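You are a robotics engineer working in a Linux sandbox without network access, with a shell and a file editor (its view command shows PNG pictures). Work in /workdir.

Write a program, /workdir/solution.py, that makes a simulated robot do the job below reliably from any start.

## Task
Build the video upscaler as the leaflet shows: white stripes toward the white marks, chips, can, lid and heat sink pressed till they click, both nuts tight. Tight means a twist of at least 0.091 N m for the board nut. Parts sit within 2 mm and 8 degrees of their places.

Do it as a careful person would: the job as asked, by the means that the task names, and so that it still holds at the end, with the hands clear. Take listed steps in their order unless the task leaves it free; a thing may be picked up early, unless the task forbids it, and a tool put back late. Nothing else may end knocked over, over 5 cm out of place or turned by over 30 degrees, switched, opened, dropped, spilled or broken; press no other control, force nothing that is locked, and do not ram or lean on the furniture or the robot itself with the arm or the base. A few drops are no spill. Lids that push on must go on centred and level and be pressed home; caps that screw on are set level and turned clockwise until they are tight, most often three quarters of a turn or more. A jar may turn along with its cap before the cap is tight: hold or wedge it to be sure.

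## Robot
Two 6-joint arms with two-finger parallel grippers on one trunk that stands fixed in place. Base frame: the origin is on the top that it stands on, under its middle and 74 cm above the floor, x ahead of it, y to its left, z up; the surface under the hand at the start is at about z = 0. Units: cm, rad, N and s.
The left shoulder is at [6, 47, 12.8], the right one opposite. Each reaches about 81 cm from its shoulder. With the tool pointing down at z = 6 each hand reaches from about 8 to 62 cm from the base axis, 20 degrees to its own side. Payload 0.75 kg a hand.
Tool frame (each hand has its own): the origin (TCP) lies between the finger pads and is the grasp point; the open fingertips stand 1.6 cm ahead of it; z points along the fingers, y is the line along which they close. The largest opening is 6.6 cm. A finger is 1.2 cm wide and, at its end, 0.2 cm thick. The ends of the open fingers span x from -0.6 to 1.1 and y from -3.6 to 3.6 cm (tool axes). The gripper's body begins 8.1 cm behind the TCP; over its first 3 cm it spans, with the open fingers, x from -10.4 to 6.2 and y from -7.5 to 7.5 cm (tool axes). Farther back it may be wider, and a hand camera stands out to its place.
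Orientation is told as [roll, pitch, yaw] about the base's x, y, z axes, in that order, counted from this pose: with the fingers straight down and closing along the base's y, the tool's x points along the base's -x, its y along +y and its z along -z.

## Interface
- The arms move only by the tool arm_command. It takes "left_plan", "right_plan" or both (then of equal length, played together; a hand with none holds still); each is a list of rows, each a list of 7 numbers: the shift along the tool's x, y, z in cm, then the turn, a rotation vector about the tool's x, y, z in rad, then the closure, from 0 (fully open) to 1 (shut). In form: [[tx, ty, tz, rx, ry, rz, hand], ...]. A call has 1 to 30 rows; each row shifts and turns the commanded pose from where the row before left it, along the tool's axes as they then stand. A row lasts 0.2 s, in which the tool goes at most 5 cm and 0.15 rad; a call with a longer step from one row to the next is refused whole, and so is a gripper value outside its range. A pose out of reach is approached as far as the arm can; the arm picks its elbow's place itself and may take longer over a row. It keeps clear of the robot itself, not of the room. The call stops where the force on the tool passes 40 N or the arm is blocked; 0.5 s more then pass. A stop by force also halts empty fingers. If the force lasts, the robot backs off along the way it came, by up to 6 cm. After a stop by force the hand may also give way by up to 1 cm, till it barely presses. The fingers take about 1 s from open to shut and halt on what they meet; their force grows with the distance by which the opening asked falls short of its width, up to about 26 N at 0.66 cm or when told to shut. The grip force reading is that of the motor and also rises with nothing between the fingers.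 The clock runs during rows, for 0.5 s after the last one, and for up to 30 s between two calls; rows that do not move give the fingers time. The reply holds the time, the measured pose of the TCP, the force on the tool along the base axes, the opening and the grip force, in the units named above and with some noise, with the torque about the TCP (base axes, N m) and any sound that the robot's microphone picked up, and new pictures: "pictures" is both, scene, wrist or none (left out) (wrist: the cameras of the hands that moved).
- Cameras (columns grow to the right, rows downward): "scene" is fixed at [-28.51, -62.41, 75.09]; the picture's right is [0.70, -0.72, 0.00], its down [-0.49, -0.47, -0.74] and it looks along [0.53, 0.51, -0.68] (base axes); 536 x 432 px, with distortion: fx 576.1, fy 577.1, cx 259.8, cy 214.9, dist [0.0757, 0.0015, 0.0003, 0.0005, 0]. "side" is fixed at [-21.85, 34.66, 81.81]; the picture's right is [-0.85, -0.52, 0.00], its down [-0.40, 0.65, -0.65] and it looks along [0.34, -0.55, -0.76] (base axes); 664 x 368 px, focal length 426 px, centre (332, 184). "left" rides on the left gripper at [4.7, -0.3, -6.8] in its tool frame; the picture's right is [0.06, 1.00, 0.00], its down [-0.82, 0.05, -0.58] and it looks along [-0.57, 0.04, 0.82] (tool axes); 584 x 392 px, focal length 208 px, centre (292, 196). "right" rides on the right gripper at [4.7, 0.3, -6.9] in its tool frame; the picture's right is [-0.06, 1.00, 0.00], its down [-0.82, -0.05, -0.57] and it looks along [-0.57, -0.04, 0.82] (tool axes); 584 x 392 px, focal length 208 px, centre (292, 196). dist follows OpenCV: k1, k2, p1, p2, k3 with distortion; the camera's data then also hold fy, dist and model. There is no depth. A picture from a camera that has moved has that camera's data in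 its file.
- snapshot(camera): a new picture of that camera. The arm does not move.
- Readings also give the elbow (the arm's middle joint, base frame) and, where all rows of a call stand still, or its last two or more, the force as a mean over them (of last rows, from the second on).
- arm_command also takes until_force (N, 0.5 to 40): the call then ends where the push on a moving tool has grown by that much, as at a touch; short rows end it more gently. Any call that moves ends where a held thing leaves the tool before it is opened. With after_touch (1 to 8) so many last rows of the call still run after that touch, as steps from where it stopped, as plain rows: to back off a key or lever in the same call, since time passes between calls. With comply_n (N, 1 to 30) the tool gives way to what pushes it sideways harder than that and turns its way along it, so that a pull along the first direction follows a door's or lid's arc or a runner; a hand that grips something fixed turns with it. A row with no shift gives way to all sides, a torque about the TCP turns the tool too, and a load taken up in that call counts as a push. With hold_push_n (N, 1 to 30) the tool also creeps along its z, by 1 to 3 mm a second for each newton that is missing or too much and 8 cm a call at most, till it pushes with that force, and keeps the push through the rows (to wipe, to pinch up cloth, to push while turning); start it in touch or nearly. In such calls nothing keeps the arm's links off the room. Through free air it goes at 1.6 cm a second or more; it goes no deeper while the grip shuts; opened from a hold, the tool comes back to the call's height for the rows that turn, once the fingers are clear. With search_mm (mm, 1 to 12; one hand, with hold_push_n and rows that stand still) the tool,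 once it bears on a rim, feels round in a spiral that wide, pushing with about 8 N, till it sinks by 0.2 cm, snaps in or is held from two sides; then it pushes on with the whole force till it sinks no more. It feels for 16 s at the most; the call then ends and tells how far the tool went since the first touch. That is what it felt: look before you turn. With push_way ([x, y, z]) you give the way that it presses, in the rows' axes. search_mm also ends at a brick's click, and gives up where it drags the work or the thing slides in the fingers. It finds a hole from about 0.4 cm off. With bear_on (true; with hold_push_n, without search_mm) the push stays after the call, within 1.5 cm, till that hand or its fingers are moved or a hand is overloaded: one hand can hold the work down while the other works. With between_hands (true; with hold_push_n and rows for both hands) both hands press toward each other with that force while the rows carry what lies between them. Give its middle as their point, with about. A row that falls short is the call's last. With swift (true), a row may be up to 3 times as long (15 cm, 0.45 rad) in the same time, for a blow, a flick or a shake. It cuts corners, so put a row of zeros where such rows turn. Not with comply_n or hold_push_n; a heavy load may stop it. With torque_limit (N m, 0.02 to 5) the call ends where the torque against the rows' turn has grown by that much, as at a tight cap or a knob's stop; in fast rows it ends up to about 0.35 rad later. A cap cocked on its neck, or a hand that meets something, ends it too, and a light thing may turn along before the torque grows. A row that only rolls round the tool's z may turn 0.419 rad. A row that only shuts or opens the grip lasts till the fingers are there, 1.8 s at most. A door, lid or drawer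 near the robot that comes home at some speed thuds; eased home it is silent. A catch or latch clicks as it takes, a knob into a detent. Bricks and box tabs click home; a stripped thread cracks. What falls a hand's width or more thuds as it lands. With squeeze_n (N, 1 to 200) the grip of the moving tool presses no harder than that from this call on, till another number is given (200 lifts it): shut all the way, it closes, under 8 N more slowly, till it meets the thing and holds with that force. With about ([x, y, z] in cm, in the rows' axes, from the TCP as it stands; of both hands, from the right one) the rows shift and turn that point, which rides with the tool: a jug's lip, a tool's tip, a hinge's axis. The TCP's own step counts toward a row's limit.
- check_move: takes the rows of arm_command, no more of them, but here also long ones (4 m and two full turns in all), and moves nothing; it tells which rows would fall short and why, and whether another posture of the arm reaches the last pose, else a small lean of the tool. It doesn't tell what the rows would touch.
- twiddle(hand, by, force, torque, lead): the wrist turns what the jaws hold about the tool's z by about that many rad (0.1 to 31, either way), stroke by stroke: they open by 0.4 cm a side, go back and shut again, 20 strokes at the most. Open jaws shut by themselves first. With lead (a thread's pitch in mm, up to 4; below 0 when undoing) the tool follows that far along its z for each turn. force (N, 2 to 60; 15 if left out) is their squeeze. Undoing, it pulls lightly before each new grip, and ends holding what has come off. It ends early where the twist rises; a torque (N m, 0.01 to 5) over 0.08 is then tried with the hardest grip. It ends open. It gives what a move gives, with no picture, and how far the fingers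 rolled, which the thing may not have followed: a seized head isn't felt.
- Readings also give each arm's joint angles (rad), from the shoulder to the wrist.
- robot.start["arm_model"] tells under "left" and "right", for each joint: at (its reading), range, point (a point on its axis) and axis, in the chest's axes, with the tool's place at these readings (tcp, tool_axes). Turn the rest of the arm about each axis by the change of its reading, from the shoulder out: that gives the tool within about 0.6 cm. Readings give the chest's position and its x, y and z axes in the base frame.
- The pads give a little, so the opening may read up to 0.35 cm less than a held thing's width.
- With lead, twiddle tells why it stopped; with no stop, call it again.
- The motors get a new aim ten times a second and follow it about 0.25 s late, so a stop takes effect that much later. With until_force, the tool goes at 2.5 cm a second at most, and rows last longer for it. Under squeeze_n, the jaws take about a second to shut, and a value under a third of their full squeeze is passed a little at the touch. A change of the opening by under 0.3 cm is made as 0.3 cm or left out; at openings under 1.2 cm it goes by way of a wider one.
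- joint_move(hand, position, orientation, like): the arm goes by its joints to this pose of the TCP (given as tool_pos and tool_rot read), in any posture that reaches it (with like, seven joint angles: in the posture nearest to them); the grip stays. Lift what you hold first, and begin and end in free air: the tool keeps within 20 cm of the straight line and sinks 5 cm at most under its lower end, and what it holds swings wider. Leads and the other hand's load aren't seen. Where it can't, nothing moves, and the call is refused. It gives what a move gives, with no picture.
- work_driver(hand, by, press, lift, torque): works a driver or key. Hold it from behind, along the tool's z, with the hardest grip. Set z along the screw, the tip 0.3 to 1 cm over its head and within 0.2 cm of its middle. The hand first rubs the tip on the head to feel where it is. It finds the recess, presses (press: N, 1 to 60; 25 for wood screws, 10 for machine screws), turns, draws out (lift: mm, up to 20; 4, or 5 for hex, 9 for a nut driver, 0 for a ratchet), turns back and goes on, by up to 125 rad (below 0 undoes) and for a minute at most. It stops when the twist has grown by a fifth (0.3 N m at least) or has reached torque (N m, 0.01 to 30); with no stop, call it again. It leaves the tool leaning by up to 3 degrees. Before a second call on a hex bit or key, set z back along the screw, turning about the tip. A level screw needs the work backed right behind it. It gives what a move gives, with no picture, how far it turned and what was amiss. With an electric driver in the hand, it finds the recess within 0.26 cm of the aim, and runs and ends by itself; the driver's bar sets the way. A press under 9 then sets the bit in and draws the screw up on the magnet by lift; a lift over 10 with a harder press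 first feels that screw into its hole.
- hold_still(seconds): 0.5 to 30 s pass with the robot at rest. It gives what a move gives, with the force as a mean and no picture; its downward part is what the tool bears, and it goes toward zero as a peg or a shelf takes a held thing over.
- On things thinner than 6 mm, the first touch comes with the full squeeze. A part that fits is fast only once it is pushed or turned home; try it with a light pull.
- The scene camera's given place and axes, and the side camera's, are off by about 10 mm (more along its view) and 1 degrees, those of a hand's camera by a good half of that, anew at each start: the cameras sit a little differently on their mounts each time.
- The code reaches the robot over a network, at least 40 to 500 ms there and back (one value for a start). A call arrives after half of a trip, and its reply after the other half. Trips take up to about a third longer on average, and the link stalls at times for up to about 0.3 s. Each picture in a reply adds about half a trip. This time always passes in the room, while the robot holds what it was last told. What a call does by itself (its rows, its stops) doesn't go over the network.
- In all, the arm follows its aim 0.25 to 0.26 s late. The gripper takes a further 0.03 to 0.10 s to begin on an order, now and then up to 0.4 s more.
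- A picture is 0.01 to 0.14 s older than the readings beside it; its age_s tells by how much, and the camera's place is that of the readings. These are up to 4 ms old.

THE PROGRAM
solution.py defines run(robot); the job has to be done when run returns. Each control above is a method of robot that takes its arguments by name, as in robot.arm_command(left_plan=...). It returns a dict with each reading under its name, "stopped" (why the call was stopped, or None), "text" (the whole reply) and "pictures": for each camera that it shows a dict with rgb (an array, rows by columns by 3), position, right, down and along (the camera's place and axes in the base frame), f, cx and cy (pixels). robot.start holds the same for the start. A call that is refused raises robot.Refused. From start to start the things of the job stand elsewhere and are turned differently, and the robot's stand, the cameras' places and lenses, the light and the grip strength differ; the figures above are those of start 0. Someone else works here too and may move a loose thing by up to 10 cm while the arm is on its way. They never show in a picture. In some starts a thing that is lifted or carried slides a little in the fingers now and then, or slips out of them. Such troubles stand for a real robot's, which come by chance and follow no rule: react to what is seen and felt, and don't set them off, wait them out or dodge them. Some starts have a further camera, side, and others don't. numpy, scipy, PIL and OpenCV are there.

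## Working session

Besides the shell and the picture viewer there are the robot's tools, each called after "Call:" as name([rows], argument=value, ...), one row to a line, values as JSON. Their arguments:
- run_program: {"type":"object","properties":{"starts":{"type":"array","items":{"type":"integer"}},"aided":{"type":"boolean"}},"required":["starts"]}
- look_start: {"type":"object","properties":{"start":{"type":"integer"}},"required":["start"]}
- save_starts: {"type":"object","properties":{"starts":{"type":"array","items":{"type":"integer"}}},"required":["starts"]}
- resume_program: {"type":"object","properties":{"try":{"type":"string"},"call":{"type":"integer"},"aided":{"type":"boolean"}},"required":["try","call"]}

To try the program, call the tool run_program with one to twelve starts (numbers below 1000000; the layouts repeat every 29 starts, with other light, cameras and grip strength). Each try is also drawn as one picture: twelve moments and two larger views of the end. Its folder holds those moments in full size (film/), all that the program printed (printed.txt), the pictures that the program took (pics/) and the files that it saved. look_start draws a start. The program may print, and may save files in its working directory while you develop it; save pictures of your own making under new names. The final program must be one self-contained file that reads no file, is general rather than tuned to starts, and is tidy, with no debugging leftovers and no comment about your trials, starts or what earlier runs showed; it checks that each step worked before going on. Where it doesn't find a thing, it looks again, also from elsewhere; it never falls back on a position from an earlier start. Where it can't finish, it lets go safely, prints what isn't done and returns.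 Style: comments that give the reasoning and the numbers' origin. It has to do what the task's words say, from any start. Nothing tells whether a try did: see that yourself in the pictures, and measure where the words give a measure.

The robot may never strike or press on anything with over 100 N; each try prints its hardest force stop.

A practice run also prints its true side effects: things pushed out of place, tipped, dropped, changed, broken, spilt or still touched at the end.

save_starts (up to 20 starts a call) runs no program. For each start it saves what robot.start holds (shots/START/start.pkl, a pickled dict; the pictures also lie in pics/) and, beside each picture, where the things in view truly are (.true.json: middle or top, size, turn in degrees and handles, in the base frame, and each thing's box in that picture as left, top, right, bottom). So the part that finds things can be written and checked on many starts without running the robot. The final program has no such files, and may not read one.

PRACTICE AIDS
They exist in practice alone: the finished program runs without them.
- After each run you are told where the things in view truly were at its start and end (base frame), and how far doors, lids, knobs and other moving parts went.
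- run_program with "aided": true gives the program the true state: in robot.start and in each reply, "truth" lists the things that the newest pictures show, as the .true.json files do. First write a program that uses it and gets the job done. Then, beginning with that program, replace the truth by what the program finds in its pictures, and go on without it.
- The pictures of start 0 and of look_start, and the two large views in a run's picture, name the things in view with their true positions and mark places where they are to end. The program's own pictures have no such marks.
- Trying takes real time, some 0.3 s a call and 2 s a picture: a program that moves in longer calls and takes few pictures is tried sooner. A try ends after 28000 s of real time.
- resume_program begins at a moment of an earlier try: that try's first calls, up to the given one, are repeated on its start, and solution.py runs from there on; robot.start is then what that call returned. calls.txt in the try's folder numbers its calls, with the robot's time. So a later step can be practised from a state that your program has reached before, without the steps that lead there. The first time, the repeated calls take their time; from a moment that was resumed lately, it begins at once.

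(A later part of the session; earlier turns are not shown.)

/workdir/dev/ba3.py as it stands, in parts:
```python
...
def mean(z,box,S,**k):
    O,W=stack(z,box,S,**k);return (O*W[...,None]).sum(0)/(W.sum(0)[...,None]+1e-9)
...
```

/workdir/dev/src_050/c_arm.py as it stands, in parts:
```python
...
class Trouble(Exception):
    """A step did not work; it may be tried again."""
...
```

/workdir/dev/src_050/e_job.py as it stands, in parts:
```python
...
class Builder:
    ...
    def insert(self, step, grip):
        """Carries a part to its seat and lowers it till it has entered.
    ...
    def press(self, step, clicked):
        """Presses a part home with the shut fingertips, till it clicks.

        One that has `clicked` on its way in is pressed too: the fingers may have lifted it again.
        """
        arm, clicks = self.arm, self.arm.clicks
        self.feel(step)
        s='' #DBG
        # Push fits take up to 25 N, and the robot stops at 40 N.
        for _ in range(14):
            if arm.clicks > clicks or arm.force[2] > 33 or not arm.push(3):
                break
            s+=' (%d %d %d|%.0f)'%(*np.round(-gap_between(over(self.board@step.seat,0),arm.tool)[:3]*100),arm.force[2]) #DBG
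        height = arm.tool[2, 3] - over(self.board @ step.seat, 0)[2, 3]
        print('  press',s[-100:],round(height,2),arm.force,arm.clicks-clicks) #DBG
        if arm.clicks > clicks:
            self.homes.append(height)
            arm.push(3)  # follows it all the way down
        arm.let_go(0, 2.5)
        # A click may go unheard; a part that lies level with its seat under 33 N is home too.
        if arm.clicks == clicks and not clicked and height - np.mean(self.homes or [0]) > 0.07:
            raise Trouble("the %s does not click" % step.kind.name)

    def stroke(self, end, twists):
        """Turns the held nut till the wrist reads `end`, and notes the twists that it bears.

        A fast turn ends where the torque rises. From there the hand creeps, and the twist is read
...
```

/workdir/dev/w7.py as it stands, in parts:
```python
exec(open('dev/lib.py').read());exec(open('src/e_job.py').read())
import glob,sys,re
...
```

```bash
cd /workdir; python3 - <<'E'
from PIL import Image,ImageDraw
ns=['237','239','255','259','273','302','341','557','177']
W=Image.new('RGB',(3*600,3*450))
for i,n in enumerate(ns):
    im=Image.open(f'runs/050_start276/pics/{n}_right.png').convert('RGB').crop((172,120,412,300)).resize((600,450),Image.LANCZOS)
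    ImageDraw.Draw(im).text((5,5),n,fill='yellow')
    W.paste(im,(i%3*600,i//3*450))
W.save('dev/v276.png')
E
cat src/c_*.py | sed -n 1,330p
```

```text
# -------------------------------------------------------------------------------------- moving
OPENING = 6.6  # cm, the fingers wide open
TIP = 1.6  # cm from the TCP to the fingertips
MOUNT = from_twist([4.651, 0.264, -6.868, -0.468, -0.498, 1.576])  # the camera, as drawn
# The soft joints, measured as the difference between aim and reading while they move either way
# or bear on something, with the hand 50 cm from the shoulder.
STICK = np.array([0.003, 0.017, 0.008, 0.005, 0.003, 0.002])  # rad of lead that friction takes
SAG = np.array([0.0, 0.020, 0.007, 0.0, 0.002, 0.0])  # rad by which the arm's weight bends them
STIFF = np.array([150, 300, 330, 40, 120, 40])  # N m per rad
STEP = 0.13  # cm; the motors' aims ignore changes of less than a millimetre


LOG=[];TAG=[""] #DBG
class Trouble(Exception):
    """A step did not work; it may be tried again."""


class Arm:
    """One arm. Poses given to it are true ones: it allows for the joints' offsets."""

    def __init__(self, robot, side):
        self.robot, self.side = robot, side
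        self.chain = Chain(robot.start, side)
        self.offsets, self.mount = np.zeros(6), MOUNT
        self.closure = 0.0
        self.clicks = 0
        self.take(robot.start)
        self.aim = self.chain.forward(self.q)

    def take(self, reply):
        """Notes a reply's readings. The pose is told more finely than the joint angles."""
        self.reply = reply
        coarse = np.array(reply[self.side + "_joint angles"])[Chain.JOINTS]
        fine = self.chain.solve(read_pose(reply, self.side), coarse)
        self.q = coarse if fine is None else fine
        if reply.get('heard') or reply.get('stopped'): print('   EXTRA',reply['time_s'],reply.get('heard'),reply.get('stopped')) #DBG
        self.clicks += "snap" in str(reply.get("heard"))
        self.gap = reply[self.side + "_finger_gap"]
        self.force = np.array(reply.get(self.side + "_mean force", reply[self.side + "_ft_force"]))
        # About the hand's own axis, only the last joint's friction shows in the torque.
        self.torque = -read_pose(reply, self.side)[:3, 2] @ reply[self.side + "_moment"]
        return reply

    @property
    def tool(self):
        return self.chain.forward(self.q + self.offsets)

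    @property
    def camera(self):
        return self.tool @ self.mount

    def joints_for(self, target, near=None):
        q = self.chain.solve(target, (self.q if near is None else near) + self.offsets)
        if q is None or np.any(np.clip(q - self.offsets, *self.chain.limits.T) != q - self.offsets):
            raise Trouble("a pose is out of reach")
        return q - self.offsets

    def rows(self, *aims, pace=4.5):
        """Rows that lead from the present aim through others; the robot allows 5 cm, 0.15 rad."""
        rows = []
        for start, aim in zip((self.aim, *aims), aims):
            turn = to_twist(inverse(start) @ aim)[3:]
            shift = aim[:3, 3] - start[:3, 3]
            n = int(max(np.linalg.norm(shift) / pace, np.linalg.norm(turn) / 0.14)) + 1
            axes = [(start @ pose(turn=turn * k / n))[:3, :3] for k in range(n)]
            rows += [[*(a.T @ shift / n), *(turn / n), self.closure] for a in axes]
        return rows

    def play(self, rows, **options):
        """Sends rows, 30 to a call, and follows the aim. Returns False if the robot stopped."""
        for k in range(0, len(rows), 30):
            plan = [[float(v) for v in row] for row in rows[k:k + 30]]
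            self.take(self.robot.arm_command(**{self.side + "_plan": plan}, **options))
            if self.reply["stopped"]:
                self.aim = self.chain.forward(self.q)
                return False
            for row in plan:
                self.aim = self.aim @ from_twist(row)
        return True

    def rest(self, rows=1):
        return [[0, 0, 0, 0, 0, 0, self.closure]] * rows

    def aim_at(self, q, way):
        """The aim that brings the joints to q against weight and friction, moving this way."""
        reach = np.linalg.norm(self.chain.forward(q)[:2, 3] - self.chain.points[0, :2])
        grow = np.array([1, reach / 50, 1, 1, 1, 1])  # the shoulder's load grows with the reach
        return self.chain.forward(q + grow * (np.clip(way / 0.002, -1, 1) * STICK - SAG))

    def travel(self, *targets, pace=3.0, slack=2.5):
        """Goes along straight lines. Returns whether it has got within `slack` cm of the end."""
        q, aims = self.q, []
        for start, target in zip((self.tool, *targets), targets):
            twist = gap_between(target, start)
            n = int(max(np.linalg.norm(twist[:3]) / pace, np.linalg.norm(twist[3:]) / 0.1)) + 1
            for k in range(1, n + 1):
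                before, q = q, self.joints_for(moved(start, twist * k / n), q)
                if not aims:
                    aims.append(self.aim_at(before, q - before))
                aims.append(self.aim_at(q, q - before))
        if not self.play(self.rows(*aims)):
            return False
        miss = gap_between(targets[-1], self.tool)
        if np.linalg.norm(miss[:3])>.8: print('  SHORT',targets[-1][:3,3],miss) #DBG
        # A turn counts as the shift that it would give to a usual move of 22 cm.
        if max(np.linalg.norm(miss[:3]), 22 * np.linalg.norm(miss[3:])) < slack:
            return True
        self.reset_aim()  # the robot has cut rows short, so later ones would go astray
        return False

    def reset_aim(self):
        """Names the aim outright, in free air. Rows only shift it, so it is unknown at first
        and after a stop."""
        self.aim = self.aim_at(self.q, np.zeros(6))
        turn = Rotation.from_matrix(self.aim[:3, :3] @ DOWN[:3, :3]).as_euler("xyz")
        before=self.tool #DBG
        self.take(self.robot.joint_move(hand=self.side, position=self.aim[:3, 3].tolist(),
                                        orientation=turn.tolist(),
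                                        like=np.insert(self.q, 2, 0).tolist()))
        print('  reset',gap_between(self.tool,before),self.reply['stopped']) #DBG

    def nudge(self, twist):
        """Moves the aim slowly by a twist along the base axes."""
        return self.play(self.rows(moved(self.aim, twist), pace=0.5))

    def push(self, newtons):
        """Bears down that much harder, straight down: each joint is bent by its share."""
        jac = self.chain.jacobian(self.q)
        bend = -jac[2] / 100 * newtons / STIFF
        return self.play(self.rows(moved(self.aim, jac @ bend), pace=0.3) + self.rest(2))

    def descend(self, goal, end, touch):
        """Steps down over a pose to the height `end` above it, or till something bears the hand.

        Joints that keep moving one way follow far more finely than joints that hunt, so the hand
        is steered while it sinks. A halt only counts below the height `touch`. Returns the height.
        """
        outward = np.r_[goal[:2, 3] - self.chain.points[0, :2], 0]
        outward /= np.linalg.norm(outward)
        lag, forces = 0.0, []
        s='' #DBG
        for step in range(60):
            error = gap_between(goal, self.tool)
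            height = -error[2]
            s+=' (%d %d %d|%.0f)'%(round(100*np.cross(outward,error[:3])[2]),round(-100*outward@error[:3]),round(100*height),self.force[2]) #DBG
            if np.linalg.norm(error[:2]) > 1.5:
                raise Trouble("the hand is held off its way")
            forces.append(self.force[2])
            # In free air friction reads as up to 6 N, and holds the hand back by up to 0.4 cm.
            borne = self.force[2] - min(np.median(forces[:5]), 6)
            if height < end + 0.05 or lag > 0.9 or (lag > 0.4 and borne > 4) or borne > 12:
                break
            # The arm gives way outward as it sticks and slips, so that error is met more gently.
            error[:3] = 0.9 * error[:3] - 0.4 * outward * (outward @ error[:3])
            error[2] = -STEP
            error[3:] *= 0.8 if step < 4 else 0.0  # the turn is settled while still well above
            if not self.nudge(error):
                break
            sunk = height - (self.tool[2, 3] - goal[2, 3])
            lag = max(0.0, lag + STEP - sunk) if height < touch else 0.0
        print('  down',step,s,np.round(gap_between(goal,self.tool)[3:]*1000)) #DBG
        return self.tool[2, 3] - goal[2, 3]

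    def rise(self, by, pace=0.5):
        return self.travel(shifted(self.tool, (0, 0, by)), pace=pace)

    def roll(self, angle, step, **options):
        """Turns the hand clockwise about its own axis."""
        n = int(np.ceil(abs(angle) / step))
        return self.play([[0, 0, 0, 0, 0, angle / n, self.closure]] * n, **options)

    def twist(self):
        """The torque that holds the hand back from turning clockwise; the mean of six readings."""
        readings = []
        for _ in range(6):
            self.play(self.rest(1))
            readings.append(self.torque)
        return np.mean(readings)

    def grip(self, gap):
        """Sets the opening; 0 shuts the fingers with their full force."""
        self.closure = float(np.clip(1 - gap / OPENING, 0, 1))
        self.play(self.rest(1))

    def ease(self):
        """Takes the arm's weight off the work, so that the hand stays put when it opens."""
        self.play(self.rest(3))
        if self.force[2] > 6:
            self.push(4 - self.force[2])

    def let_go(self, gap, rise):
        self.ease()
        self.grip(min(gap, OPENING))
        self.rise(rise)

    def look(self):
        self.play(self.rest(1), pictures="wrist")
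        picture = self.reply["pictures"][self.side]
        LENS[:] = picture["f"], picture["cx"] - 0.5, picture["cy"] - 0.5  # as OpenCV counts pixels
        rgb = picture["rgb"]
        LOG.append(dict(tag=TAG[0], rgb=rgb, q=self.q, cam=self.camera, tool=self.tool, gap=self.gap, truth=self.reply.get("truth"), t=self.reply["time_s"], mount=self.mount)) #DBG
        return View(rgb, self.camera, behind_fingers(self, rgb.shape))


def hand_at(x, y, z, yaw, lean=0.0):
    """The tool with its fingertips' middle at a point, leaning away from its camera's side."""
    return level(x, y, z, yaw) @ DOWN @ pose(turn=(0, -lean, 0)) @ pose((0, 0, -TIP))


def calibrate(arm, views, board):
    """Fits the joints' offsets, the camera's mount and the board's place to pads seen.

    Each view is (joint readings, pads, their pixels). Returns the board and the rms miss in px.
    """
    def unpack(x):
        return x[:6], MOUNT @ from_twist(x[6:12]), level(x[12], x[13], BOARD_TOP, x[14])

    def misses(x):
        offsets, mount, place = unpack(x)
        out = [project(inverse(arm.chain.forward(q + offsets) @ mount) @ place, PAD_POINTS[pads])
               - pixels for q, pads, pixels in views]
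        return np.r_[np.concatenate(out).ravel(), x[:12] / spread]

    # The hand is off by 2 to 6 degrees and the camera by some millimetres. The first joint is
    # held, since its offset would only turn the whole scene.
    spread = np.array([0.003] + [0.05] * 5 + [1.0] * 3 + [0.05] * 3)
    x = np.r_[arm.offsets, to_twist(inverse(MOUNT) @ arm.mount), board[:2, 3], yaw_of(board)]
    fit = least_squares(misses, x, x_scale="jac")
    arm.offsets, arm.mount, board = unpack(fit.x)
    return board, np.sqrt(np.mean(fit.fun[:-12] ** 2))


def finger_edges(gap):
    """The outline of both fingertips in the tool's frame, measured in the hand's pictures."""
    sides = []
    for s in (-1, 1):
        y = s * (gap / 2 + 0.02)
        sides += [edge((-0.19, y, TIP), (-0.39, y, -2.0), (-1, 0, 0), trim=0.3),
                  edge((-0.19, y, TIP), (0.87, y, TIP), (0, -s, 1), 0.05, 0.15),
                  edge((0.87, y + s * 0.05, TIP), (1.38, y + s * 1.24, -1.0), (1, 0, 0), trim=0.3)]
    return np.concatenate(sides)


def behind_fingers(arm, shape, margin=2):
    """The pixels that the fingers cover: their tips' outline, drawn on to the picture's rim."""
    mask = np.zeros(shape[:2], np.uint8)
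    for s in (-1, 1):
        y = s * arm.gap / 2
        far, near, out, back = project(inverse(arm.mount), [
            (-0.19, y, TIP), (0.87, y, TIP), (1.38, y + s * 1.24, -1.0), (-0.39, y, -2.0)])
        bend = near + 1.5 * (out - near)
        corners = [far, near, bend, bend + (s * 300, -10), bend + (s * 300, 300),
                   far + 6 * (back - far)]
        cv2.fillPoly(mask, [np.round(corners).astype(np.int32)], 1)
    return cv2.dilate(mask, np.ones((2 * margin + 1,) * 2, np.uint8))


def square_fingers(arm, pictures):
    """Finds the last joint's offset, which only shows in how the fingers lie in the picture.

    The fingers are grey and the bench and board are not, so they stand out in the mean colour
    strength of some pictures. Returns the share of their outline that was found.
    """
    colour = np.mean([np.ptp(rgb, axis=2) for rgb in pictures], axis=0).astype(np.float32)
    edges, hand = finger_edges(arm.gap), np.eye(4)
    for reach in (14, 8, 4, 2):
        pixels, normals, fall = find_edges(-colour, inverse(arm.mount) @ hand, edges, reach)
        good = fall > 2
        hand, miss = fit_pose(arm.mount, hand, np.eye(4), [0.1, 0.1, 0.1, 0.001, 0.001, 0.1],
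                              edges[good, 0], pixels[good], normals[good], reach / 4)
    roll = yaw_of(hand)
    arm.offsets[5] += roll
    arm.mount = level(0, 0, 0, -roll) @ arm.mount
    print('fingers',to_twist(hand)) #DBG
    return np.sum(np.abs(miss) < 1) / len(edges)
```

View /workdir/dev/v276.png

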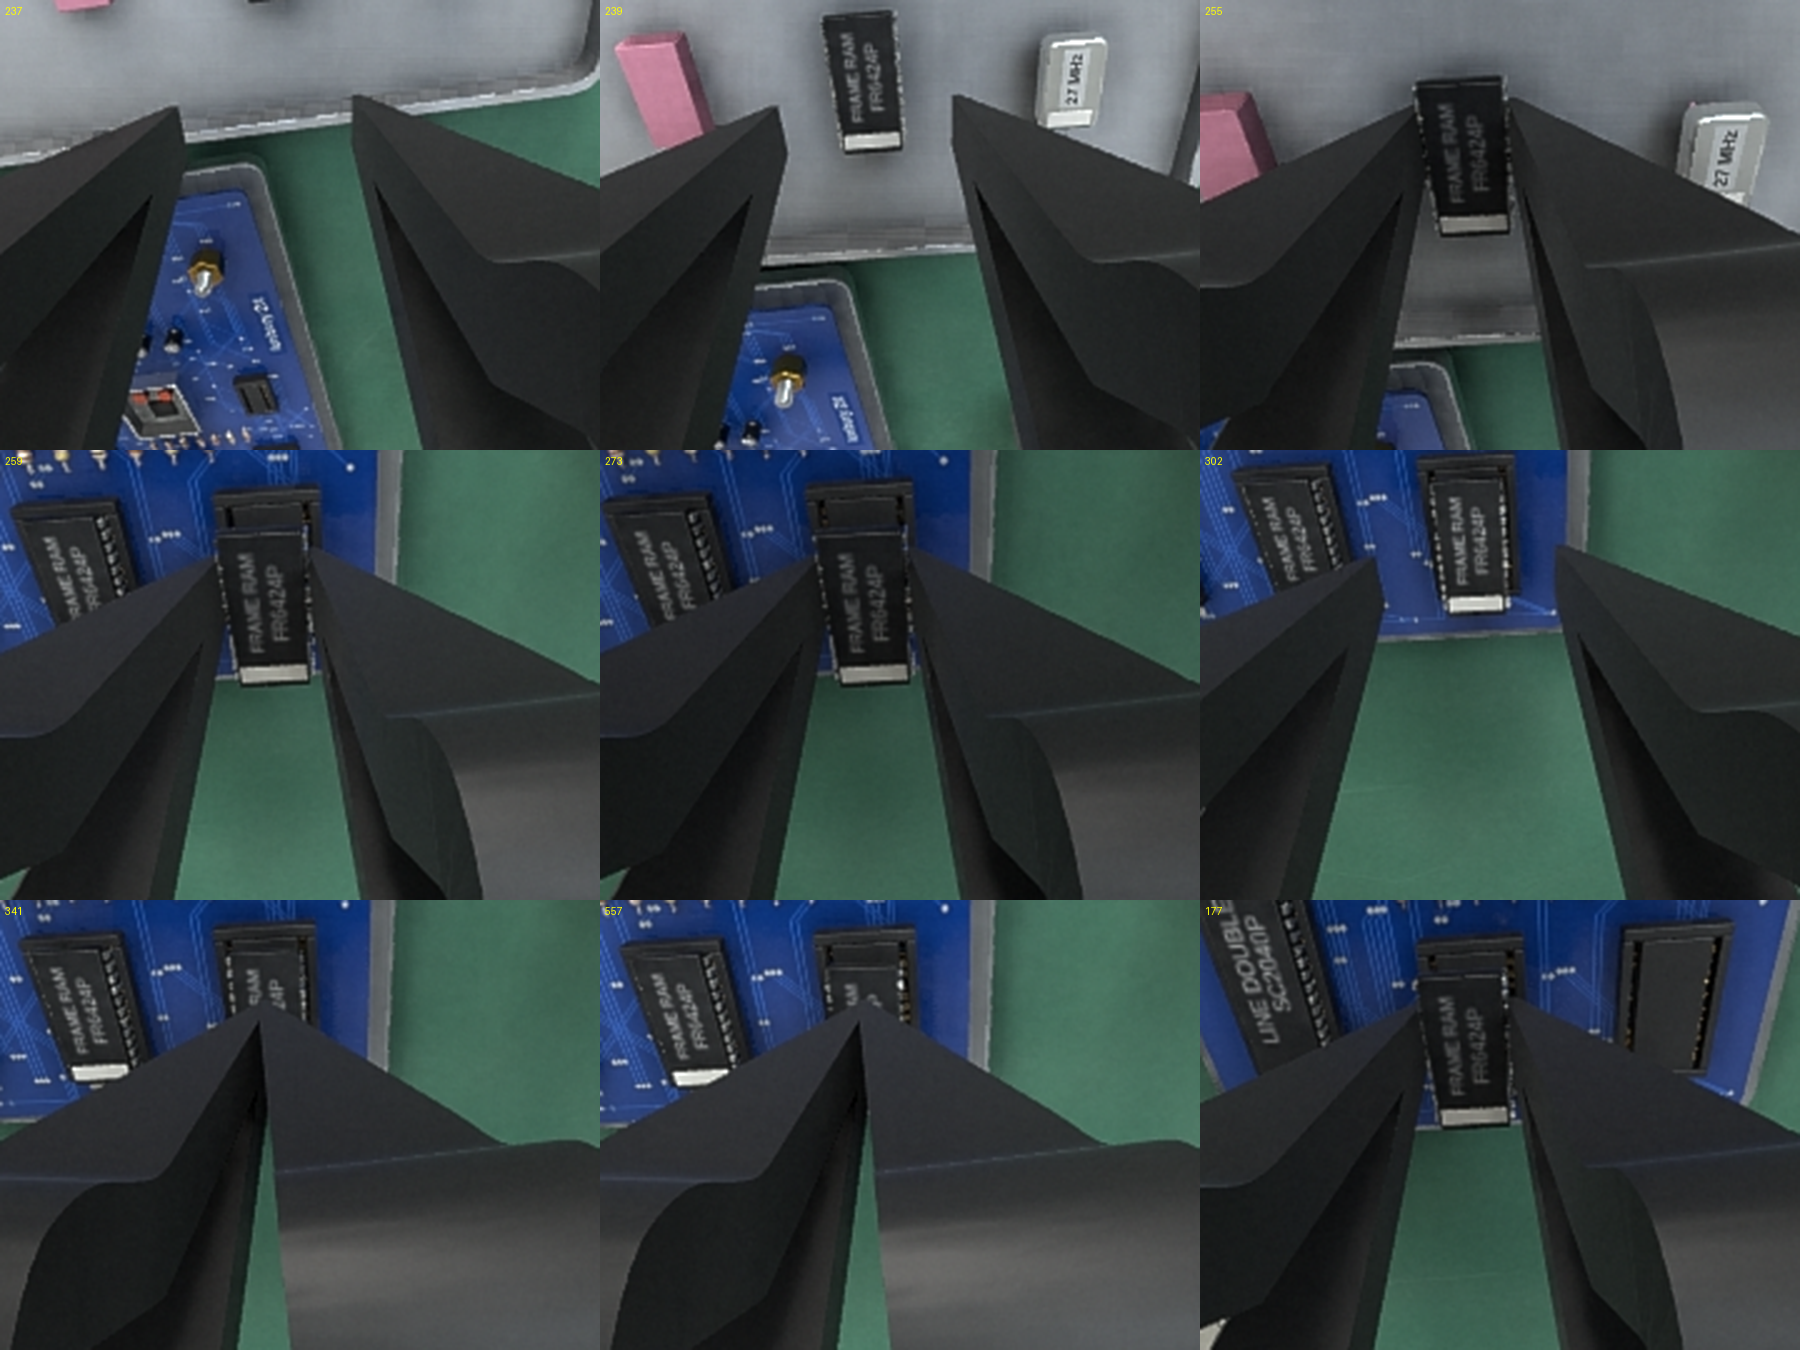

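```bash
cd /workdir; python3 - <<'E'
import sys;sys.path.insert(0,'dev')
p='src/e_job.py';s=open(p).read()
old='''        # A click may go unheard; a part that lies level with its seat under 33 N is home too.
        if arm.clicks == clicks and not clicked and height - np.mean(self.homes or [0]) > 0.07:
            raise Trouble("the %s does not click" % step.kind.name)
'''
new='''        # A click may go unheard; a part that lies level with its seat under 33 N is home too.
        height -= np.mean(self.homes or [0])
        if arm.clicks == clicks and not clicked and height > 0.07:
            if height > 0.17:  # above its detent, so one end lies on the rim: it is taken again
                self.seated, self.perch = False, height
            raise Trouble("the %s does not click" % step.kind.name)
'''
assert old in s
open(p,'w').write(s.replace(old,new))
E
sh mk.sh dev/quiet.py; cat dev/s.sh
```

```text
# short view of a run's dbg
for r in "$@"; do echo -n "#### ${r#*_start} "; grep -E '^(==|Trouble|Stopped|Not done|All parts|END|survey|  TRUTH|  nut [0-9h]|Traceback|.*Error|HOOK)|EXTRA.*(thud|crack)|SLID' runs/$r/dbg.txt | cut -c1-200 | awk '/^==/{printf "%s ",substr($2,1,2);next}/SLID/{gsub(/[][]/," ");printf "<slid %s> ",$3;next}/^  nut h/{printf "h%s t%s] ",$3,$4;next}/^  nut/{gsub(/[][]/," ");printf "[n%s ",$2;next}/^survey/{printf "(%s %s %s) ",$2,$3,$4;next}/^All/{printf "OK ";next}/^  TRUTH/{if(++n>3)next}{print}'; done
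```

Call:
run_program(starts=[276], aided=true)

```text
start 276: the program ran to its end; ended at 1337 s after 974 calls; force stops 0; side effects: none; picture: runs/051_start276/film.png
truly, at the start (base frame, cm): upscaler board middle [13.9, 4.3, 1.7], turned -94.0 degrees; output board middle [7.2, -27.6, 1.1], turned -94.0 degrees; long scaler chip middle [17.0, -17.1, 1.2], turned -94.0 degrees; frame store chip middle [12.5, -15.7, 1.2], turned -94.0 degrees; frame store chip middle [7.9, -15.4, 1.2], turned -94.0 degrees; clock can middle [3.5, -14.9, 1.3], turned -94.0 degrees; shield lid middle [3.9, -20.9, 0.8], turned -94.0 degrees; heat sink middle [9.5, -21.3, 1.5], turned -94.0 degrees; board nut middle [16.7, -24.1, 1.0], turned -94.0 degrees; board nut middle [16.3, -29.2, 1.0], turned -94.0 degrees; chip tray middle [10.0, -21.6, 0.7], turned -94.0 degrees
truly, at the end (base frame, cm): upscaler board middle [14.3, 4.9, 1.7], turned -93.0 degrees; output board middle [13.9, -1.8, 2.9], turned -93.0 degrees; long scaler chip middle [18.6, 9.6, 1.9], turned -93.0 degrees; frame store chip middle [14.7, 11.1, 1.9], turned -93.0 degrees; frame store chip middle [10.7, 11.3, 1.9], turned -93.0 degrees; clock can middle [10.1, 5.5, 2.0], turned -93.0 degrees; shield lid middle [14.1, 5.1, 1.8], turned -93.0 degrees; heat sink middle [18.4, 3.2, 2.9], turned -94.0 degrees; board nut middle [9.5, -1.6, 3.0], turned -111.0 degrees; board nut middle [18.3, -2.2, 3.0], turned -115.0 degrees; chip tray middle [9.9, -21.6, 0.7], turned -94.0 degrees; leaflet middle [35.8, 4.5, 13.3], turned -93.0 degrees
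```

```bash
cd /workdir; sh dev/s.sh 051_start276; awk '/^== frame/{n++} n==2' runs/051_start276/dbg.txt | head -24 | cut -c1-700
```

```text
#### 276 (7 0.14 0.73) lo fr fr cl sh he ou bo [n16 h-0.01 t0.156] bo [n16 h0.0 t0.149] OK END 1336.7
== frame store chip 260.2
 cand frame store chip 1.09 [  7.6 -15.5] -90 | 1.09 [  7.6 -15.5] -98 | 1.04 [  9.  -20.9] -90 | 1.00 [  9.1 -20.5] -90 | 0.98 [  7.6 -15.5] -90
 recog 0.92 208 0.90 [  7.553 -15.414   1.55 ] -94.3
 recog 0.91 164 0.88 [  7.546 -15.398   1.55 ] -94.1
 recog 0.91 163 0.88 [  7.543 -15.411   1.575] -94.1
 roomy [1.6, 0.9] [np.int64(0), np.int64(0), np.int64(0)]
  down 10  (0 2 135|1) (0 -1 122|2) (-1 4 112|2) (-3 -2 96|3) (1 -5 76|3) (-4 -2 72|2) (-3 2 56|2) (-3 6 45|2) (-3 0 35|2) (-2 2 20|1) (-2 9 0|2) [-0.  0.  9.]
 pick z 1.57 closing [ 0.045  0.08  -0.006] held [ 0.02  -0.002  0.079 -0.003  0.002 -0.   ] 0.93 1.49
  board 20 [ 0.015  0.     0.035 -0.001 -0.    -0.001]
  in hand [-0.004] 0.83 1.49 
  down 14  (-11 -14 141|1) (1 2 116|1) (1 0 98|1) (2 4 96|2) (3 1 85|1) (1 -3 66|1) (2 2 64|2) (2 4 61|1) (2 4 48|1) (0 4 38|1) (1 -1 22|1) (1 -2 18|6) (1 -2 17|9) (1 -1 17|12) (1 1 17|13) [-6.  1. -1.]
  board 20 [-0.014 -0.016  0.016 -0.001  0.    -0.001]
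  down 9  (0 1 112|0) (1 1 78|1) (0 -3 56|2) (-3 -12 23|1) (-3 -13 22|1) (-1 -12 21|0) (1 -11 16|2) (2 -8 16|3) (1 0 18|3) (1 1 18|7) [ 1. -1. -3.]
  feel 0.14
   EXTRA 348.2 snap None
  press  (4 25 14|13) (3 24 14|14) (3 24 13|15) (3 21 5|18) 0.05 [-0.37 -3.21 17.69] 1
== clock can 356.6
 cand clock can 1.06 [  3.2 -14.9] -98 | 0.81 [ 18.5 -33.5] -175 | 0.68 [ 12.1 -15.7] -98 | 0.66 [ 16.5 -18.7] -90 | 0.62 [ 16.6 -16. ] -90
 recog 0.81 -96 0.79 [  3.181 -14.864   1.7  ] -95.6
 recog 0.78 -96 0.83 [  3.2   -14.867   1.7  ] -94.7
 recog 0.78 -96 0.83 [  3.201 -14.866   1.699] -94.6
 roomy [1.6, 0.9] [np.int64(0), np.int64(0), np.int64(0)]
  down 11  (-7 14 134|1) (-1 7 121|2) (0 7 108|2) (1 -6 88|2) (0 -2 77|2) (-2 0 66|3) (-2 2 56|3) (1 1 44|2) (-1 3 29|2) (0 -4 16|2) (0 -3 6|2) (-1 -1 -7|2) [-5. -1.  6.]
 pick z 1.70 closing [ 0.002 -0.    -0.006] held [-0.075 -0.004  0.184 -0.    -0.001 -0.   ] 0.77 1.18
```

```bash
cd /workdir; cat runs/050_start276/pics/255_right.json | head -c 900; echo; ls dev shots | tr '\n' ' '; echo; sed -n 1,200p src/a_*.py
```

```text
{"position": [7.07, -19.96, 9.35], "right": [-0.9944, 0.1059, 0.0086], "down": [0.091, 0.8064, 0.5843], "along": [0.0549, 0.5817, -0.8115], "f": 207.8, "cx": 292.0, "cy": 196.0, "age_s": 0.016}
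dev: M31.pkl M31b.pkl M31c.pkl MT0.pkl b1.py ba.py ba2.py ba3.py base.py c1.py c2.py c3.py c4.py c5.py c6.py c7.py c8.py c9.py cam.py d2.py df1.py df2.py df3.py df4.py drop0.py drop1.py e1.py e10.py e11.py e12.py e13.py e2.py e3.py e4.py e5.py e6.py e7.py e8.py e9.py early.py ed.py endz.py f1.py final_040.py final_042.py final_048.py final_050.py g1.py geo.py h1.py h2.py h3.py ins.py kin.py l1.py lib.py mont.py mv.py n1.py n2.py n3.py o.png ortho80.npy p28.py p29.py p30.py p31.py p32.py p33.py p9.py pad1.py pads.npy pads.py pads2.py perch.py plot.py q6.py quiet.py res228.py res271.py res_nut.py s.sh seq.py sl1.py sl2.py sl3.py slz.pkl slz.py sol_035.py src_022 src_032 src_033 src_034b src_035 src_039 src_042 src_048 src_050 t1.py t2.py thr.py touch.py tray1.py tray2.py v1.py v2.py v276.png v3.py v4.py v5.py v6.py v7.py v8.py v9.py view.py w1.py w2.py w3.py w4.py w5.py w6.py w7.py  shots: 0 1 10 11 12 13 14 15 16 17 18 19 2 20 21 22 23 24 25 26 27 28 29 3 30 31 32 33 34 35 36 37 38 39 4 5 6 7 8 9 
"""Builds the video upscaler with the right arm and its hand camera.

The arm's readings are off by millimetres and degrees, while a part only enters its seat within
about a millimetre. So all places are measured with the hand camera, from close by:

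1. The board's solder pads serve as a calibration target. Seen from several postures, they give
   the joints' offsets and the camera's mount.
2. Each part, in the leaflet's order, is searched for, measured from two places, taken, and
   measured once more in the fingers.
3. From over the seat the board is measured again, so that what is still off cancels, and the part
   is lowered in small steps till it has entered.
4. Chips, can, lid and heat sink are pressed till they click; the nuts are turned till they bear
   more than the twist asked for.

A step that fails its check raises Trouble and is tried again. Units: cm, rad, N and N m.
"""
from dataclasses import dataclass, replace

import cv2
import numpy as np
from scipy.optimize import least_squares
from scipy.spatial.transform import Rotation
from scipy.special import expit

# ------------------------------------------------------------------------------------ geometry
# A pose is a 4 x 4 matrix; a twist is (shift in cm, rotation vector in rad).


def pose(place=(0, 0, 0), turn=(0, 0, 0)):
    m = np.eye(4)
    m[:3, :3] = cv2.Rodrigues(np.array(turn, float))[0]
    m[:3, 3] = place
    return m


def from_twist(v):
    return pose(v[:3], v[3:6])


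def to_twist(m):
    return np.r_[m[:3, 3], Rotation.from_matrix(m[:3, :3]).as_rotvec()]


def inverse(m):
    out = np.eye(4)
    out[:3, :3] = m[:3, :3].T
    out[:3, 3] = -m[:3, :3].T @ m[:3, 3]
    return out


def carry(m, points):
    """Points given in a pose's frame, in the frame that the pose is given in."""
    return np.asarray(points, float) @ m[:3, :3].T + m[:3, 3]


def level(x, y, z, yaw=0.0):
    """A pose that is only turned about the upright."""
    return pose((x, y, z), (0, 0, yaw))


def yaw_of(m):
    return np.arctan2(m[1, 0], m[0, 0])


def apart(a, b):
    """How far apart two poses are, seen from above."""
    return np.linalg.norm(a[:2, 3] - b[:2, 3])


def shifted(m, by):
    """The pose moved along the base axes."""
    return pose(by) @ m


def moved(m, twist):
    """The pose moved, and turned on the spot, by a twist along the base axes."""
    out = pose(turn=twist[3:]) @ m
    out[:3, 3] = m[:3, 3] + twist[:3]
    return out


def gap_between(target, now):
    """The twist, along the base axes, that takes one pose to another."""
    turn = Rotation.from_matrix(target[:3, :3] @ now[:3, :3].T).as_rotvec()
    return np.r_[target[:3, 3] - now[:3, 3], turn]


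DOWN = pose(turn=(0, np.pi, 0))  # the tool's axes at roll = pitch = yaw = 0


def read_pose(reply, side):
    m = pose(reply[side + "_tool_pos"])
    m[:3, :3] = Rotation.from_euler("xyz", reply[side + "_tool_rot"]).as_matrix() @ DOWN[:3, :3]
    return m


class Chain:
    """Kinematics of one arm, from the robot's own model of it."""

    JOINTS = [0, 1, 3, 4, 5, 6]  # the third of the seven readings is a dummy

    def __init__(self, start, side):
        model, chest = start["arm_model"][side], np.array(start["chest position"])
        self.at = np.array(model["at"])[self.JOINTS]
        self.limits = np.array(model["range"])[self.JOINTS]
        self.points = np.array(model["point"])[self.JOINTS] + chest
        axes = np.array(model["axis"])[self.JOINTS]
        self.axes = axes / np.linalg.norm(axes, axis=1, keepdims=True)
        self.tool = pose(model["tcp"] + chest)
        self.tool[:3, :3] = Rotation.from_matrix(np.transpose(model["tool_axes"])).as_matrix()

    def links(self, q):
        """How each link has moved from where the model shows it."""
        out = [np.eye(4)]
        for axis, point, angle in zip(self.axes, self.points, q - self.at):
            step = pose(turn=axis * angle)
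            step[:3, 3] = point - step[:3, :3] @ point
            out.append(out[-1] @ step)
        return out

    def forward(self, q):
        return self.links(q)[-1] @ self.tool

    def jacobian(self, q):
        links = self.links(q)
        tcp = (links[-1] @ self.tool)[:3, 3]
        axes = np.array([m[:3, :3] @ a for m, a in zip(links, self.axes)])
        points = np.array([carry(m, p) for m, p in zip(links, self.points)])
        return np.r_[np.cross(axes, tcp - points).T, axes.T]

    def solve(self, target, q):
        """The joint angles near q that give the pose, or None where it is out of reach."""
        q = np.array(q, float)
        for _ in range(40):
            step = np.linalg.solve(self.jacobian(q), gap_between(target, self.forward(q)))
            size = np.abs(step).max()
            if size < 1e-6:
                return q
            q += step * min(1.0, 0.3 / size)  # short steps keep to the same posture
        return None
```

```bash
cd /workdir; ls src; cat src/d_*.py
```

```text
a_geo.py
b_see.py
c_arm.py
d_parts.py
e_job.py
# --------------------------------------------------------------------------------------- parts
# A part's frame has its origin at the middle of its top, x away from the stripe, z up.


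def prism(corners, top=0.0, foot=None):
    """The corners of a convex body, or with no foot of a flat patch."""
    return np.array([(x, y, z) for z in {top, top if foot is None else foot} for x, y in corners])


def slab(half_x, half_y):
    return box(-half_x, half_x, -half_y, half_y)


def grey(rgb):
    return rgb.astype(np.float32).mean(axis=2, keepdims=True)


def colour(rgb):
    return rgb.astype(np.float32)


def specks(rgb):
    """Keeps only dark spots under 9 px, on an even grey of 130; a sheen then does not count."""
    shade = grey(rgb)
    soft = cv2.GaussianBlur(shade, (0, 0), 0.7)
    around = cv2.morphologyEx(soft, cv2.MORPH_CLOSE, np.ones((9, 9)))
    return 130 * (shade + 20) / (around[..., None] + 20)


@dataclass
class Kind:
    """A kind of part. Lengths and shades are measured in close pictures of it, and the width
    is the opening that the fingers read on it."""
    name: str
    width: float  # where the jaws take it
    length: float  # along the jaws
    tall: float  # from its foot to its top
    stand: float  # the foam under it in the tray
    depth: float  # how far below its top the fingertips go
    symmetry: int  # how often it looks the same in a full turn; 0 if it is round
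    regions: list  # each is some convex bodies of one shade, the later covering the earlier
    shades: list  # of the ground and the regions: one row for each way that light may fall
    patch: np.ndarray  # the body whose picture is searched for
    core: np.ndarray  # the body whose picture is fitted; it leaves out rims that may glint
    least: float  # the likeness from close by that other things stay under
    mark: float = 0  # the last region's least contrast (below 0: darker), about half the usual
    grounds: tuple = ()  # the shades of the ground where it does not lie in the tray
    channel: object = grey

    def is_marked(self, contrast):
        return contrast * self.mark >= self.mark ** 2


def chip(name, half, text):
    """A black chip of some half length: its sides, its top, lines of text and the stripe."""
    top, patch = slab(half, 0.69), prism(slab(half + 0.2, 0.89), 0, -0.35)
    stripe = box(0.135 - half, 0.5 - half, -0.62, 0.62)
    regions = [[prism(top, 0, -0.35)], [prism(top)], [prism(box(*line)) for line in text],
               [prism(stripe)]]
    return Kind(name, width=1.55, length=2 * half, tall=0.65, stand=0.5, depth=0.42, symmetry=1,
                regions=regions, shades=[(130, 70, 40, 80, 210)], patch=patch, core=patch,
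                least=0.7, mark=80, grounds=(65,))


LONG_CHIP = chip("long scaler chip", 2.575,
                 [(-1.45, 1.85, 0.08, 0.44), (-0.85, 1.25, -0.44, -0.08)])
FRAME_CHIP = chip("frame store chip", 1.575,
                  [(-0.85, 1.25, 0.06, 0.33), (-0.6, 1.0, -0.33, -0.06)])
# The can: its metal, which may mirror anything, the stripe, the label and the lettering.
CAN = Kind("clock can", width=1.27, length=2.0, tall=0.8, stand=0.5, depth=0.45, symmetry=1,
           regions=[[prism(slab(1.0, 0.6))], [prism(box(-0.93, -0.55, -0.48, 0.48))],
                    [prism(box(-0.47, 0.83, -0.26, 0.26))],
                    [prism(box(-0.38, -0.05, -0.11, 0.11)), prism(box(0.07, 0.74, -0.12, 0.12))]],
           shades=[(125, metal, 205, 185, 110) for metal in (110, 150, 210)],
           patch=prism(slab(1.2, 0.8)), core=prism(slab(0.8, 0.45)),
           least=0.55, mark=-25, grounds=(75,))
# The lid is as grey as the tray, and shiny, so it is known by its six holes.
LID = Kind("shield lid", width=3.0, length=3.6, tall=0.8, stand=0.0, depth=0.5, symmetry=2,
           regions=[[prism(ring(x, y, 0.1, 8)) for x in (-1, 0, 1) for y in (-0.6, 0.6)]],
           shades=[(130, 40)], patch=prism(slab(1.45, 1.1)), core=prism(slab(1.45, 1.1)),
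           least=0.55, mark=-15, channel=specks)
# The heat sink is a black block: its sides and its top.
SINK = Kind("heat sink", width=1.3, length=2.4, tall=2.2, stand=0.0, depth=1.0, symmetry=2,
            regions=[[prism(slab(1.18, 0.67), 0, -2.2)], [prism(slab(1.18, 0.67))]],
            shades=[(130, 35, 35)], patch=prism(slab(1.4, 0.9)),
            core=prism(slab(1.4, 0.9), 0.1, -2.3), least=0.75, grounds=(75,))
# The output board is known, and taken, by its jack block with a red, a white and a yellow square.
OUTPUT = Kind("output board", width=4.1, length=1.5, tall=1.5, stand=0.0, depth=0.9, symmetry=1,
              regions=[[prism(box(-0.55, 0.55, y - 0.45, y + 0.45))] for y in (1.38, 0, -1.38)],
              shades=[((40, 40, 40), (190, 35, 35), (200, 200, 200), (190, 150, 25))],
              patch=prism(slab(0.75, 2.0)), core=prism(slab(0.75, 2.0)), least=0.7, channel=colour)
# A brass nut: its side, its top, which may shine, and the bore.
NUT = Kind("board nut", width=1.5, length=1.5, tall=1.2, stand=0.0, depth=0.8, symmetry=0,
           regions=[[prism(ring(0, 0, 0.75, 24), 0, -1.2)], [prism(ring(0, 0, 0.74, 24))],
                    [prism(ring(0, 0, 0.26, 12))]],
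           shades=[((140, 140, 140), (160, 120, 40), np.multiply((120, 90, 25), shine),
                    (70, 55, 20)) for shine in (1, 1.9)],
           patch=prism(ring(0, 0, 0.95, 16)), core=prism(ring(0, 0, 0.52, 16)),
           least=0.68, mark=-16, grounds=((50, 115, 80), (30, 50, 125)), channel=colour)


@dataclass
class View:
    rgb: np.ndarray
    camera: np.ndarray
    hidden: np.ndarray  # the pixels that the fingers cover


def top_view(view, grid, channel=colour):
    """A picture's values at a grid of points, and which of these points it shows."""
    pixels = project(inverse(view.camera), grid)
    seen = inside(view.rgb, pixels) & (sample(view.hidden, pixels) == 0)
    return np.maximum(sample(channel(view.rgb), pixels), 0), seen


def bare_bench(views, grid):
    """Which points of a grid show the bench's green mat in some view."""
    bare = False
    for view in views:
        top, seen = top_view(view, grid)
        r, g, b = cv2.split(top)
        bare = bare | seen & (g - np.maximum(r, b) > 0.05 * (g + 20))
    return bare


def find_changes(before, after, grid):
    """The patches that differ between two scans, each point as the nearest camera sees it.

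    Returns each as (weight, pose), with the pose's x along the patch.
    """
    change, nearest = np.zeros(grid.shape[:2], np.float32), np.full(grid.shape[:2], np.inf)
    for old, new in zip(before, after):
        (a, seen), (b, seen_now) = top_view(old, grid), top_view(new, grid)
        a, b = (cv2.GaussianBlur(np.log(top + 20), (0, 0), 0.6) for top in (a, b))
        seen = cv2.erode(np.uint8(seen & seen_now), None, iterations=3) > 0
        b -= np.median((b - a)[seen])  # the exposure changes from picture to picture
        distance = np.linalg.norm(grid - new.camera[:3, 3], axis=-1)
        use = seen & (distance < nearest)
        # A shade counts as new only where no neighbouring point had it.
        change[use] = np.maximum(b - cv2.dilate(a, None), cv2.erode(a, None) - b).max(axis=2)[use]
        nearest[use] = distance[use]
    # A tenth is the pictures' grain; the cap keeps a thin glint from outweighing a whole part.
    change = cv2.GaussianBlur(np.clip(change - 0.1, 0, 0.3), (0, 0), 1.5)
    find_changes.dbg=change #DBG
    count, labels = cv2.connectedComponents(np.uint8(change > 0.05))
    patches = []
    for label in range(1, count):
        points, weights = grid[labels == label], change[labels == label]
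        if len(points) > 30:  # a third of a nut
            (xx, xy), (_, yy) = np.cov(points[:, :2].T, aweights=weights)
            patches.append((weights.sum(), level(*np.average(points, 0, weights),
                                                 np.arctan2(2 * xy, xx - yy) / 2)))
    return patches


def on_any_ground(kind):
    """The kind as it may look on the bench or the board too, at the price of more false finds."""
    more = [(ground, *shades[1:]) for ground in kind.grounds for shades in kind.shades]
    return replace(kind, shades=kind.shades + more)


def correlate(layers, patterns):
    return sum(cv2.matchTemplate(layer, pattern.astype(np.float32), cv2.TM_CCORR)
               for layer, pattern in zip(layers, patterns))


def search_part(kind, view, middle, half, yaws, step=0.1):
    """Matches drawings of the part with a top view of a level square, in each of some turns.

    Logarithms of the shades are compared, less a plane for the light; a likeness of 1 means the
    same pattern at the same contrast. Returns the best places as (likeness, pose), in order.
    """
    n = int(np.linalg.norm(kind.patch[:, :2], axis=1).max() / step) + 2
    grid = bench_grid(middle, half + n * step, middle[2], step)
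    top, seen = top_view(view, grid, kind.channel)
    layers = np.array(cv2.split(np.log((cv2.GaussianBlur(top, (0, 0), 0.04 / step) + 20) / 100)))
    hull = cv2.convexHull(kind.patch[:, :2].astype(np.float32))[:, 0]
    shapes = [(body[body[:, 2] == 0, :2], k + 1) for k, bodies in enumerate(kind.regions)
              for body in bodies]
    scores = []
    for yaw in yaws:
        mask = draw([(hull, 1)], n * step, step, yaw)
        y, x = np.indices(mask.shape)
        light = np.linalg.qr(np.c_[mask.ravel(), (mask * x).ravel(), (mask * y).ravel()])[0]
        own = correlate([np.sum(layers ** 2, axis=0)], [mask])
        for plane in light.T:
            own -= correlate([layers.sum(axis=0)], [plane.reshape(mask.shape)]) ** 2 / len(layers)
        # The drawing is made three times finer, and blurred as the camera blurs.
        labels = draw(shapes, (n + 1 / 3) * step, step / 3, yaw).astype(int)
        likeness = []
        for shades in kind.shades:
            drawing = cv2.GaussianBlur(np.array(shades, np.float32)[labels], (0, 0), 0.24 / step)
            drawing = np.log(np.array(cv2.split(drawing[1::3, 1::3])) + 20) * mask
            drawing -= (light @ (light.T @ drawing.mean(axis=0).ravel())).reshape(mask.shape)
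            likeness.append(2 * correlate(layers, drawing) / (np.abs(own) + np.sum(drawing ** 2)))
        whole = correlate([np.float32(seen)], [mask]) > 0.9 * mask.sum()
        scores.append(np.max(likeness, axis=0) * whole)
    best, turn = np.max(scores, axis=0), np.argmax(scores, axis=0)
    found = []
    for _ in range(8):
        j, i = np.unravel_index(best.argmax(), best.shape)
        found.append((best[j, i], level(*grid[j + n, i + n], yaws[turn[j, i]])))
        cv2.circle(best, (int(i), int(j)), int(1.3 / step), 0.0, -1)  # no two parts lie closer
    return found


def depth_in(body, to_camera, pixels):
    """How far each pixel lies inside the outline of a convex body, in px."""
    corners = project(to_camera, body)
    corners = corners[cv2.convexHull(corners.astype(np.float32), returnPoints=False)[:, 0]]
    along = np.roll(corners, -1, axis=0) - corners
    inward = along[:, ::-1] * [-1, 1] / (np.linalg.norm(along, axis=1, keepdims=True) + 1e-9)
    return (pixels @ inward.T - np.sum(corners * inward, axis=1)).min(axis=1)


def shares(kind, to_camera, pixels, blur):
    """A column for each region's share of each pixel, and three for a sloping ground."""
    columns = [sum(expit(1.7 * depth_in(body, to_camera, pixels) / blur) for body in bodies)
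               for bodies in kind.regions]
    return np.c_[np.transpose(columns), np.ones(len(pixels)), (pixels - pixels.mean(axis=0)) / 50]


def fit_part(kind, view, guess, spread):
    """The pose at which a part's regions, each of whatever shade suits it, explain the picture.

    `spread` says how far each part of the twist may go. Returns the pose and how much lighter
    the last region is than what it covers.
    """
    spread = np.array(spread, float) * [1, 1, 1, 1, 1, kind.symmetry > 0]
    free, v = np.flatnonzero(spread), np.zeros(6)
    to_camera, size = inverse(view.camera) @ guess, view.rgb.shape[1::-1]
    for blur in (1.6, 1.0, 1.0):  # px; the wider blur draws the fit in from farther off
        corners = project(to_camera @ from_twist(v), kind.core)
        low = np.clip(corners.min(axis=0), 0, size).astype(int)
        high = np.clip(corners.max(axis=0) + 1, 0, size).astype(int)
        pixels = np.mgrid[low[0]:high[0], low[1]:high[1]].reshape(2, -1).T
        keep = depth_in(kind.core, to_camera @ from_twist(v), pixels) > 0
        pixels = pixels[keep & (view.hidden[pixels[:, 1], pixels[:, 0]] == 0)]
        if len(pixels) < 50:
            return guess, 0.0
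        # The camera's own blur is about 0.87 px.
        soft = cv2.GaussianBlur(kind.channel(view.rgb), (0, 0), np.sqrt(blur ** 2 - 0.75))
        values = soft[pixels[:, 1], pixels[:, 0]].reshape(len(pixels), -1)
        weight = np.ones((len(pixels), 1))
        for _ in range(3):
            columns = shares(kind, to_camera @ from_twist(v), pixels, blur)
            solver = np.linalg.pinv(columns * weight, 1e-4)
            shades = solver @ (values * weight)
            miss = values - columns @ shades
            noise = 1.5 * np.median(np.abs(miss)) + 0.5
            jac = []
            for d in np.eye(6)[free] * 1e-3:
                change = shares(kind, to_camera @ from_twist(v + d), pixels, blur) - columns
                change = change @ shades * weight / 1e-3
                jac.append((change - (columns * weight) @ (solver @ change)).ravel())
            # After the blur only about one pixel in 16 is independent of its neighbours.
            jac, pull = np.array(jac) / (4 * noise), (miss * weight).ravel() / (4 * noise)
            hold = 1 / spread[free] ** 2
            v[free] += np.linalg.solve(jac @ jac.T + np.diag(hold), jac @ pull - hold * v[free])
            # Glints and shadow edges fit no region, and count less from now on.
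            weight = (1 + np.mean(miss ** 2, axis=1, keepdims=True) / (2.5 * noise) ** 2) ** -0.5
    fit_part.ex=1 - np.mean(miss ** 2) / np.mean(values.var(axis=0) + 1) #DBG
    return guess @ from_twist(v), shades[len(kind.regions) - 1].mean()
```

Call:
save_starts(starts=[276,264])

```text
shots/276: start.pkl, pics/000_scene.true.json, pics/000_right.true.json, pics/000_left.true.json, pics/000_side.true.json
shots/264: start.pkl, pics/000_scene.true.json, pics/000_right.true.json, pics/000_left.true.json, pics/000_side.true.json
```

```bash
cd /workdir; cat dev/quiet.py | head -30; ls runs/048_start264/pics | grep png | tr '\n' ' '; cat runs/048_start264/printed.txt
```

```text
import builtins
_out=open('dbg.txt','w')
def print(*a,**k): builtins.print(*a,**k,file=_out,flush=True)
000_left.png 000_right.png 000_scene.png 000_side.png 007_right.png 010_right.png 013_right.png 015_right.png 018_right.png 021_right.png 023_right.png 026_right.png 029_right.png 031_right.png 034_right.png 059_right.png 062_right.png 064_right.png 067_right.png 069_right.png 072_right.png 074_right.png 077_right.png 079_right.png 097_right.png 1008_right.png 100_right.png 1010_right.png 1041_right.png 1043_right.png 1045_right.png 1047_right.png 1049_right.png 1051_right.png 1053_right.png 1055_right.png 1073_right.png 1077_right.png 1079_right.png 1212_right.png 1214_right.png 123_right.png 149_right.png 151_right.png 153_right.png 156_right.png 158_right.png 160_right.png 163_right.png 165_right.png 181_right.png 185_right.png 206_right.png 233_right.png 235_right.png 237_right.png 239_right.png 242_right.png 244_right.png 246_right.png 248_right.png 265_right.png 269_right.png 285_right.png 309_right.png 336_right.png 364_right.png 393_right.png 443_right.png 445_right.png 447_right.png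 449_right.png 451_right.png 453_right.png 456_right.png 458_right.png 473_right.png 477_right.png 494_right.png 519_right.png 521_right.png 523_right.png 526_right.png 528_right.png 530_right.png 532_right.png 534_right.png 549_right.png 553_right.png 573_right.png 601_right.png 603_right.png 605_right.png 608_right.png 610_right.png 612_right.png 614_right.png 616_right.png 631_right.png 635_right.png 653_right.png 674_right.png 676_right.png 678_right.png 680_right.png 682_right.png 684_right.png 686_right.png 688_right.png 707_right.png 710_right.png 747_right.png 771_right.png 773_right.png 775_right.png 777_right.png 779_right.png 782_right.png 784_right.png 786_right.png 803_right.png 806_right.png 831_right.png 833_right.png 835_right.png 837_right.png 839_right.png 841_right.png 843_right.png 845_right.png 862_right.png 865_right.png 867_right.png Trouble: the frame store chip does not enter its seat
All parts are fitted.
```

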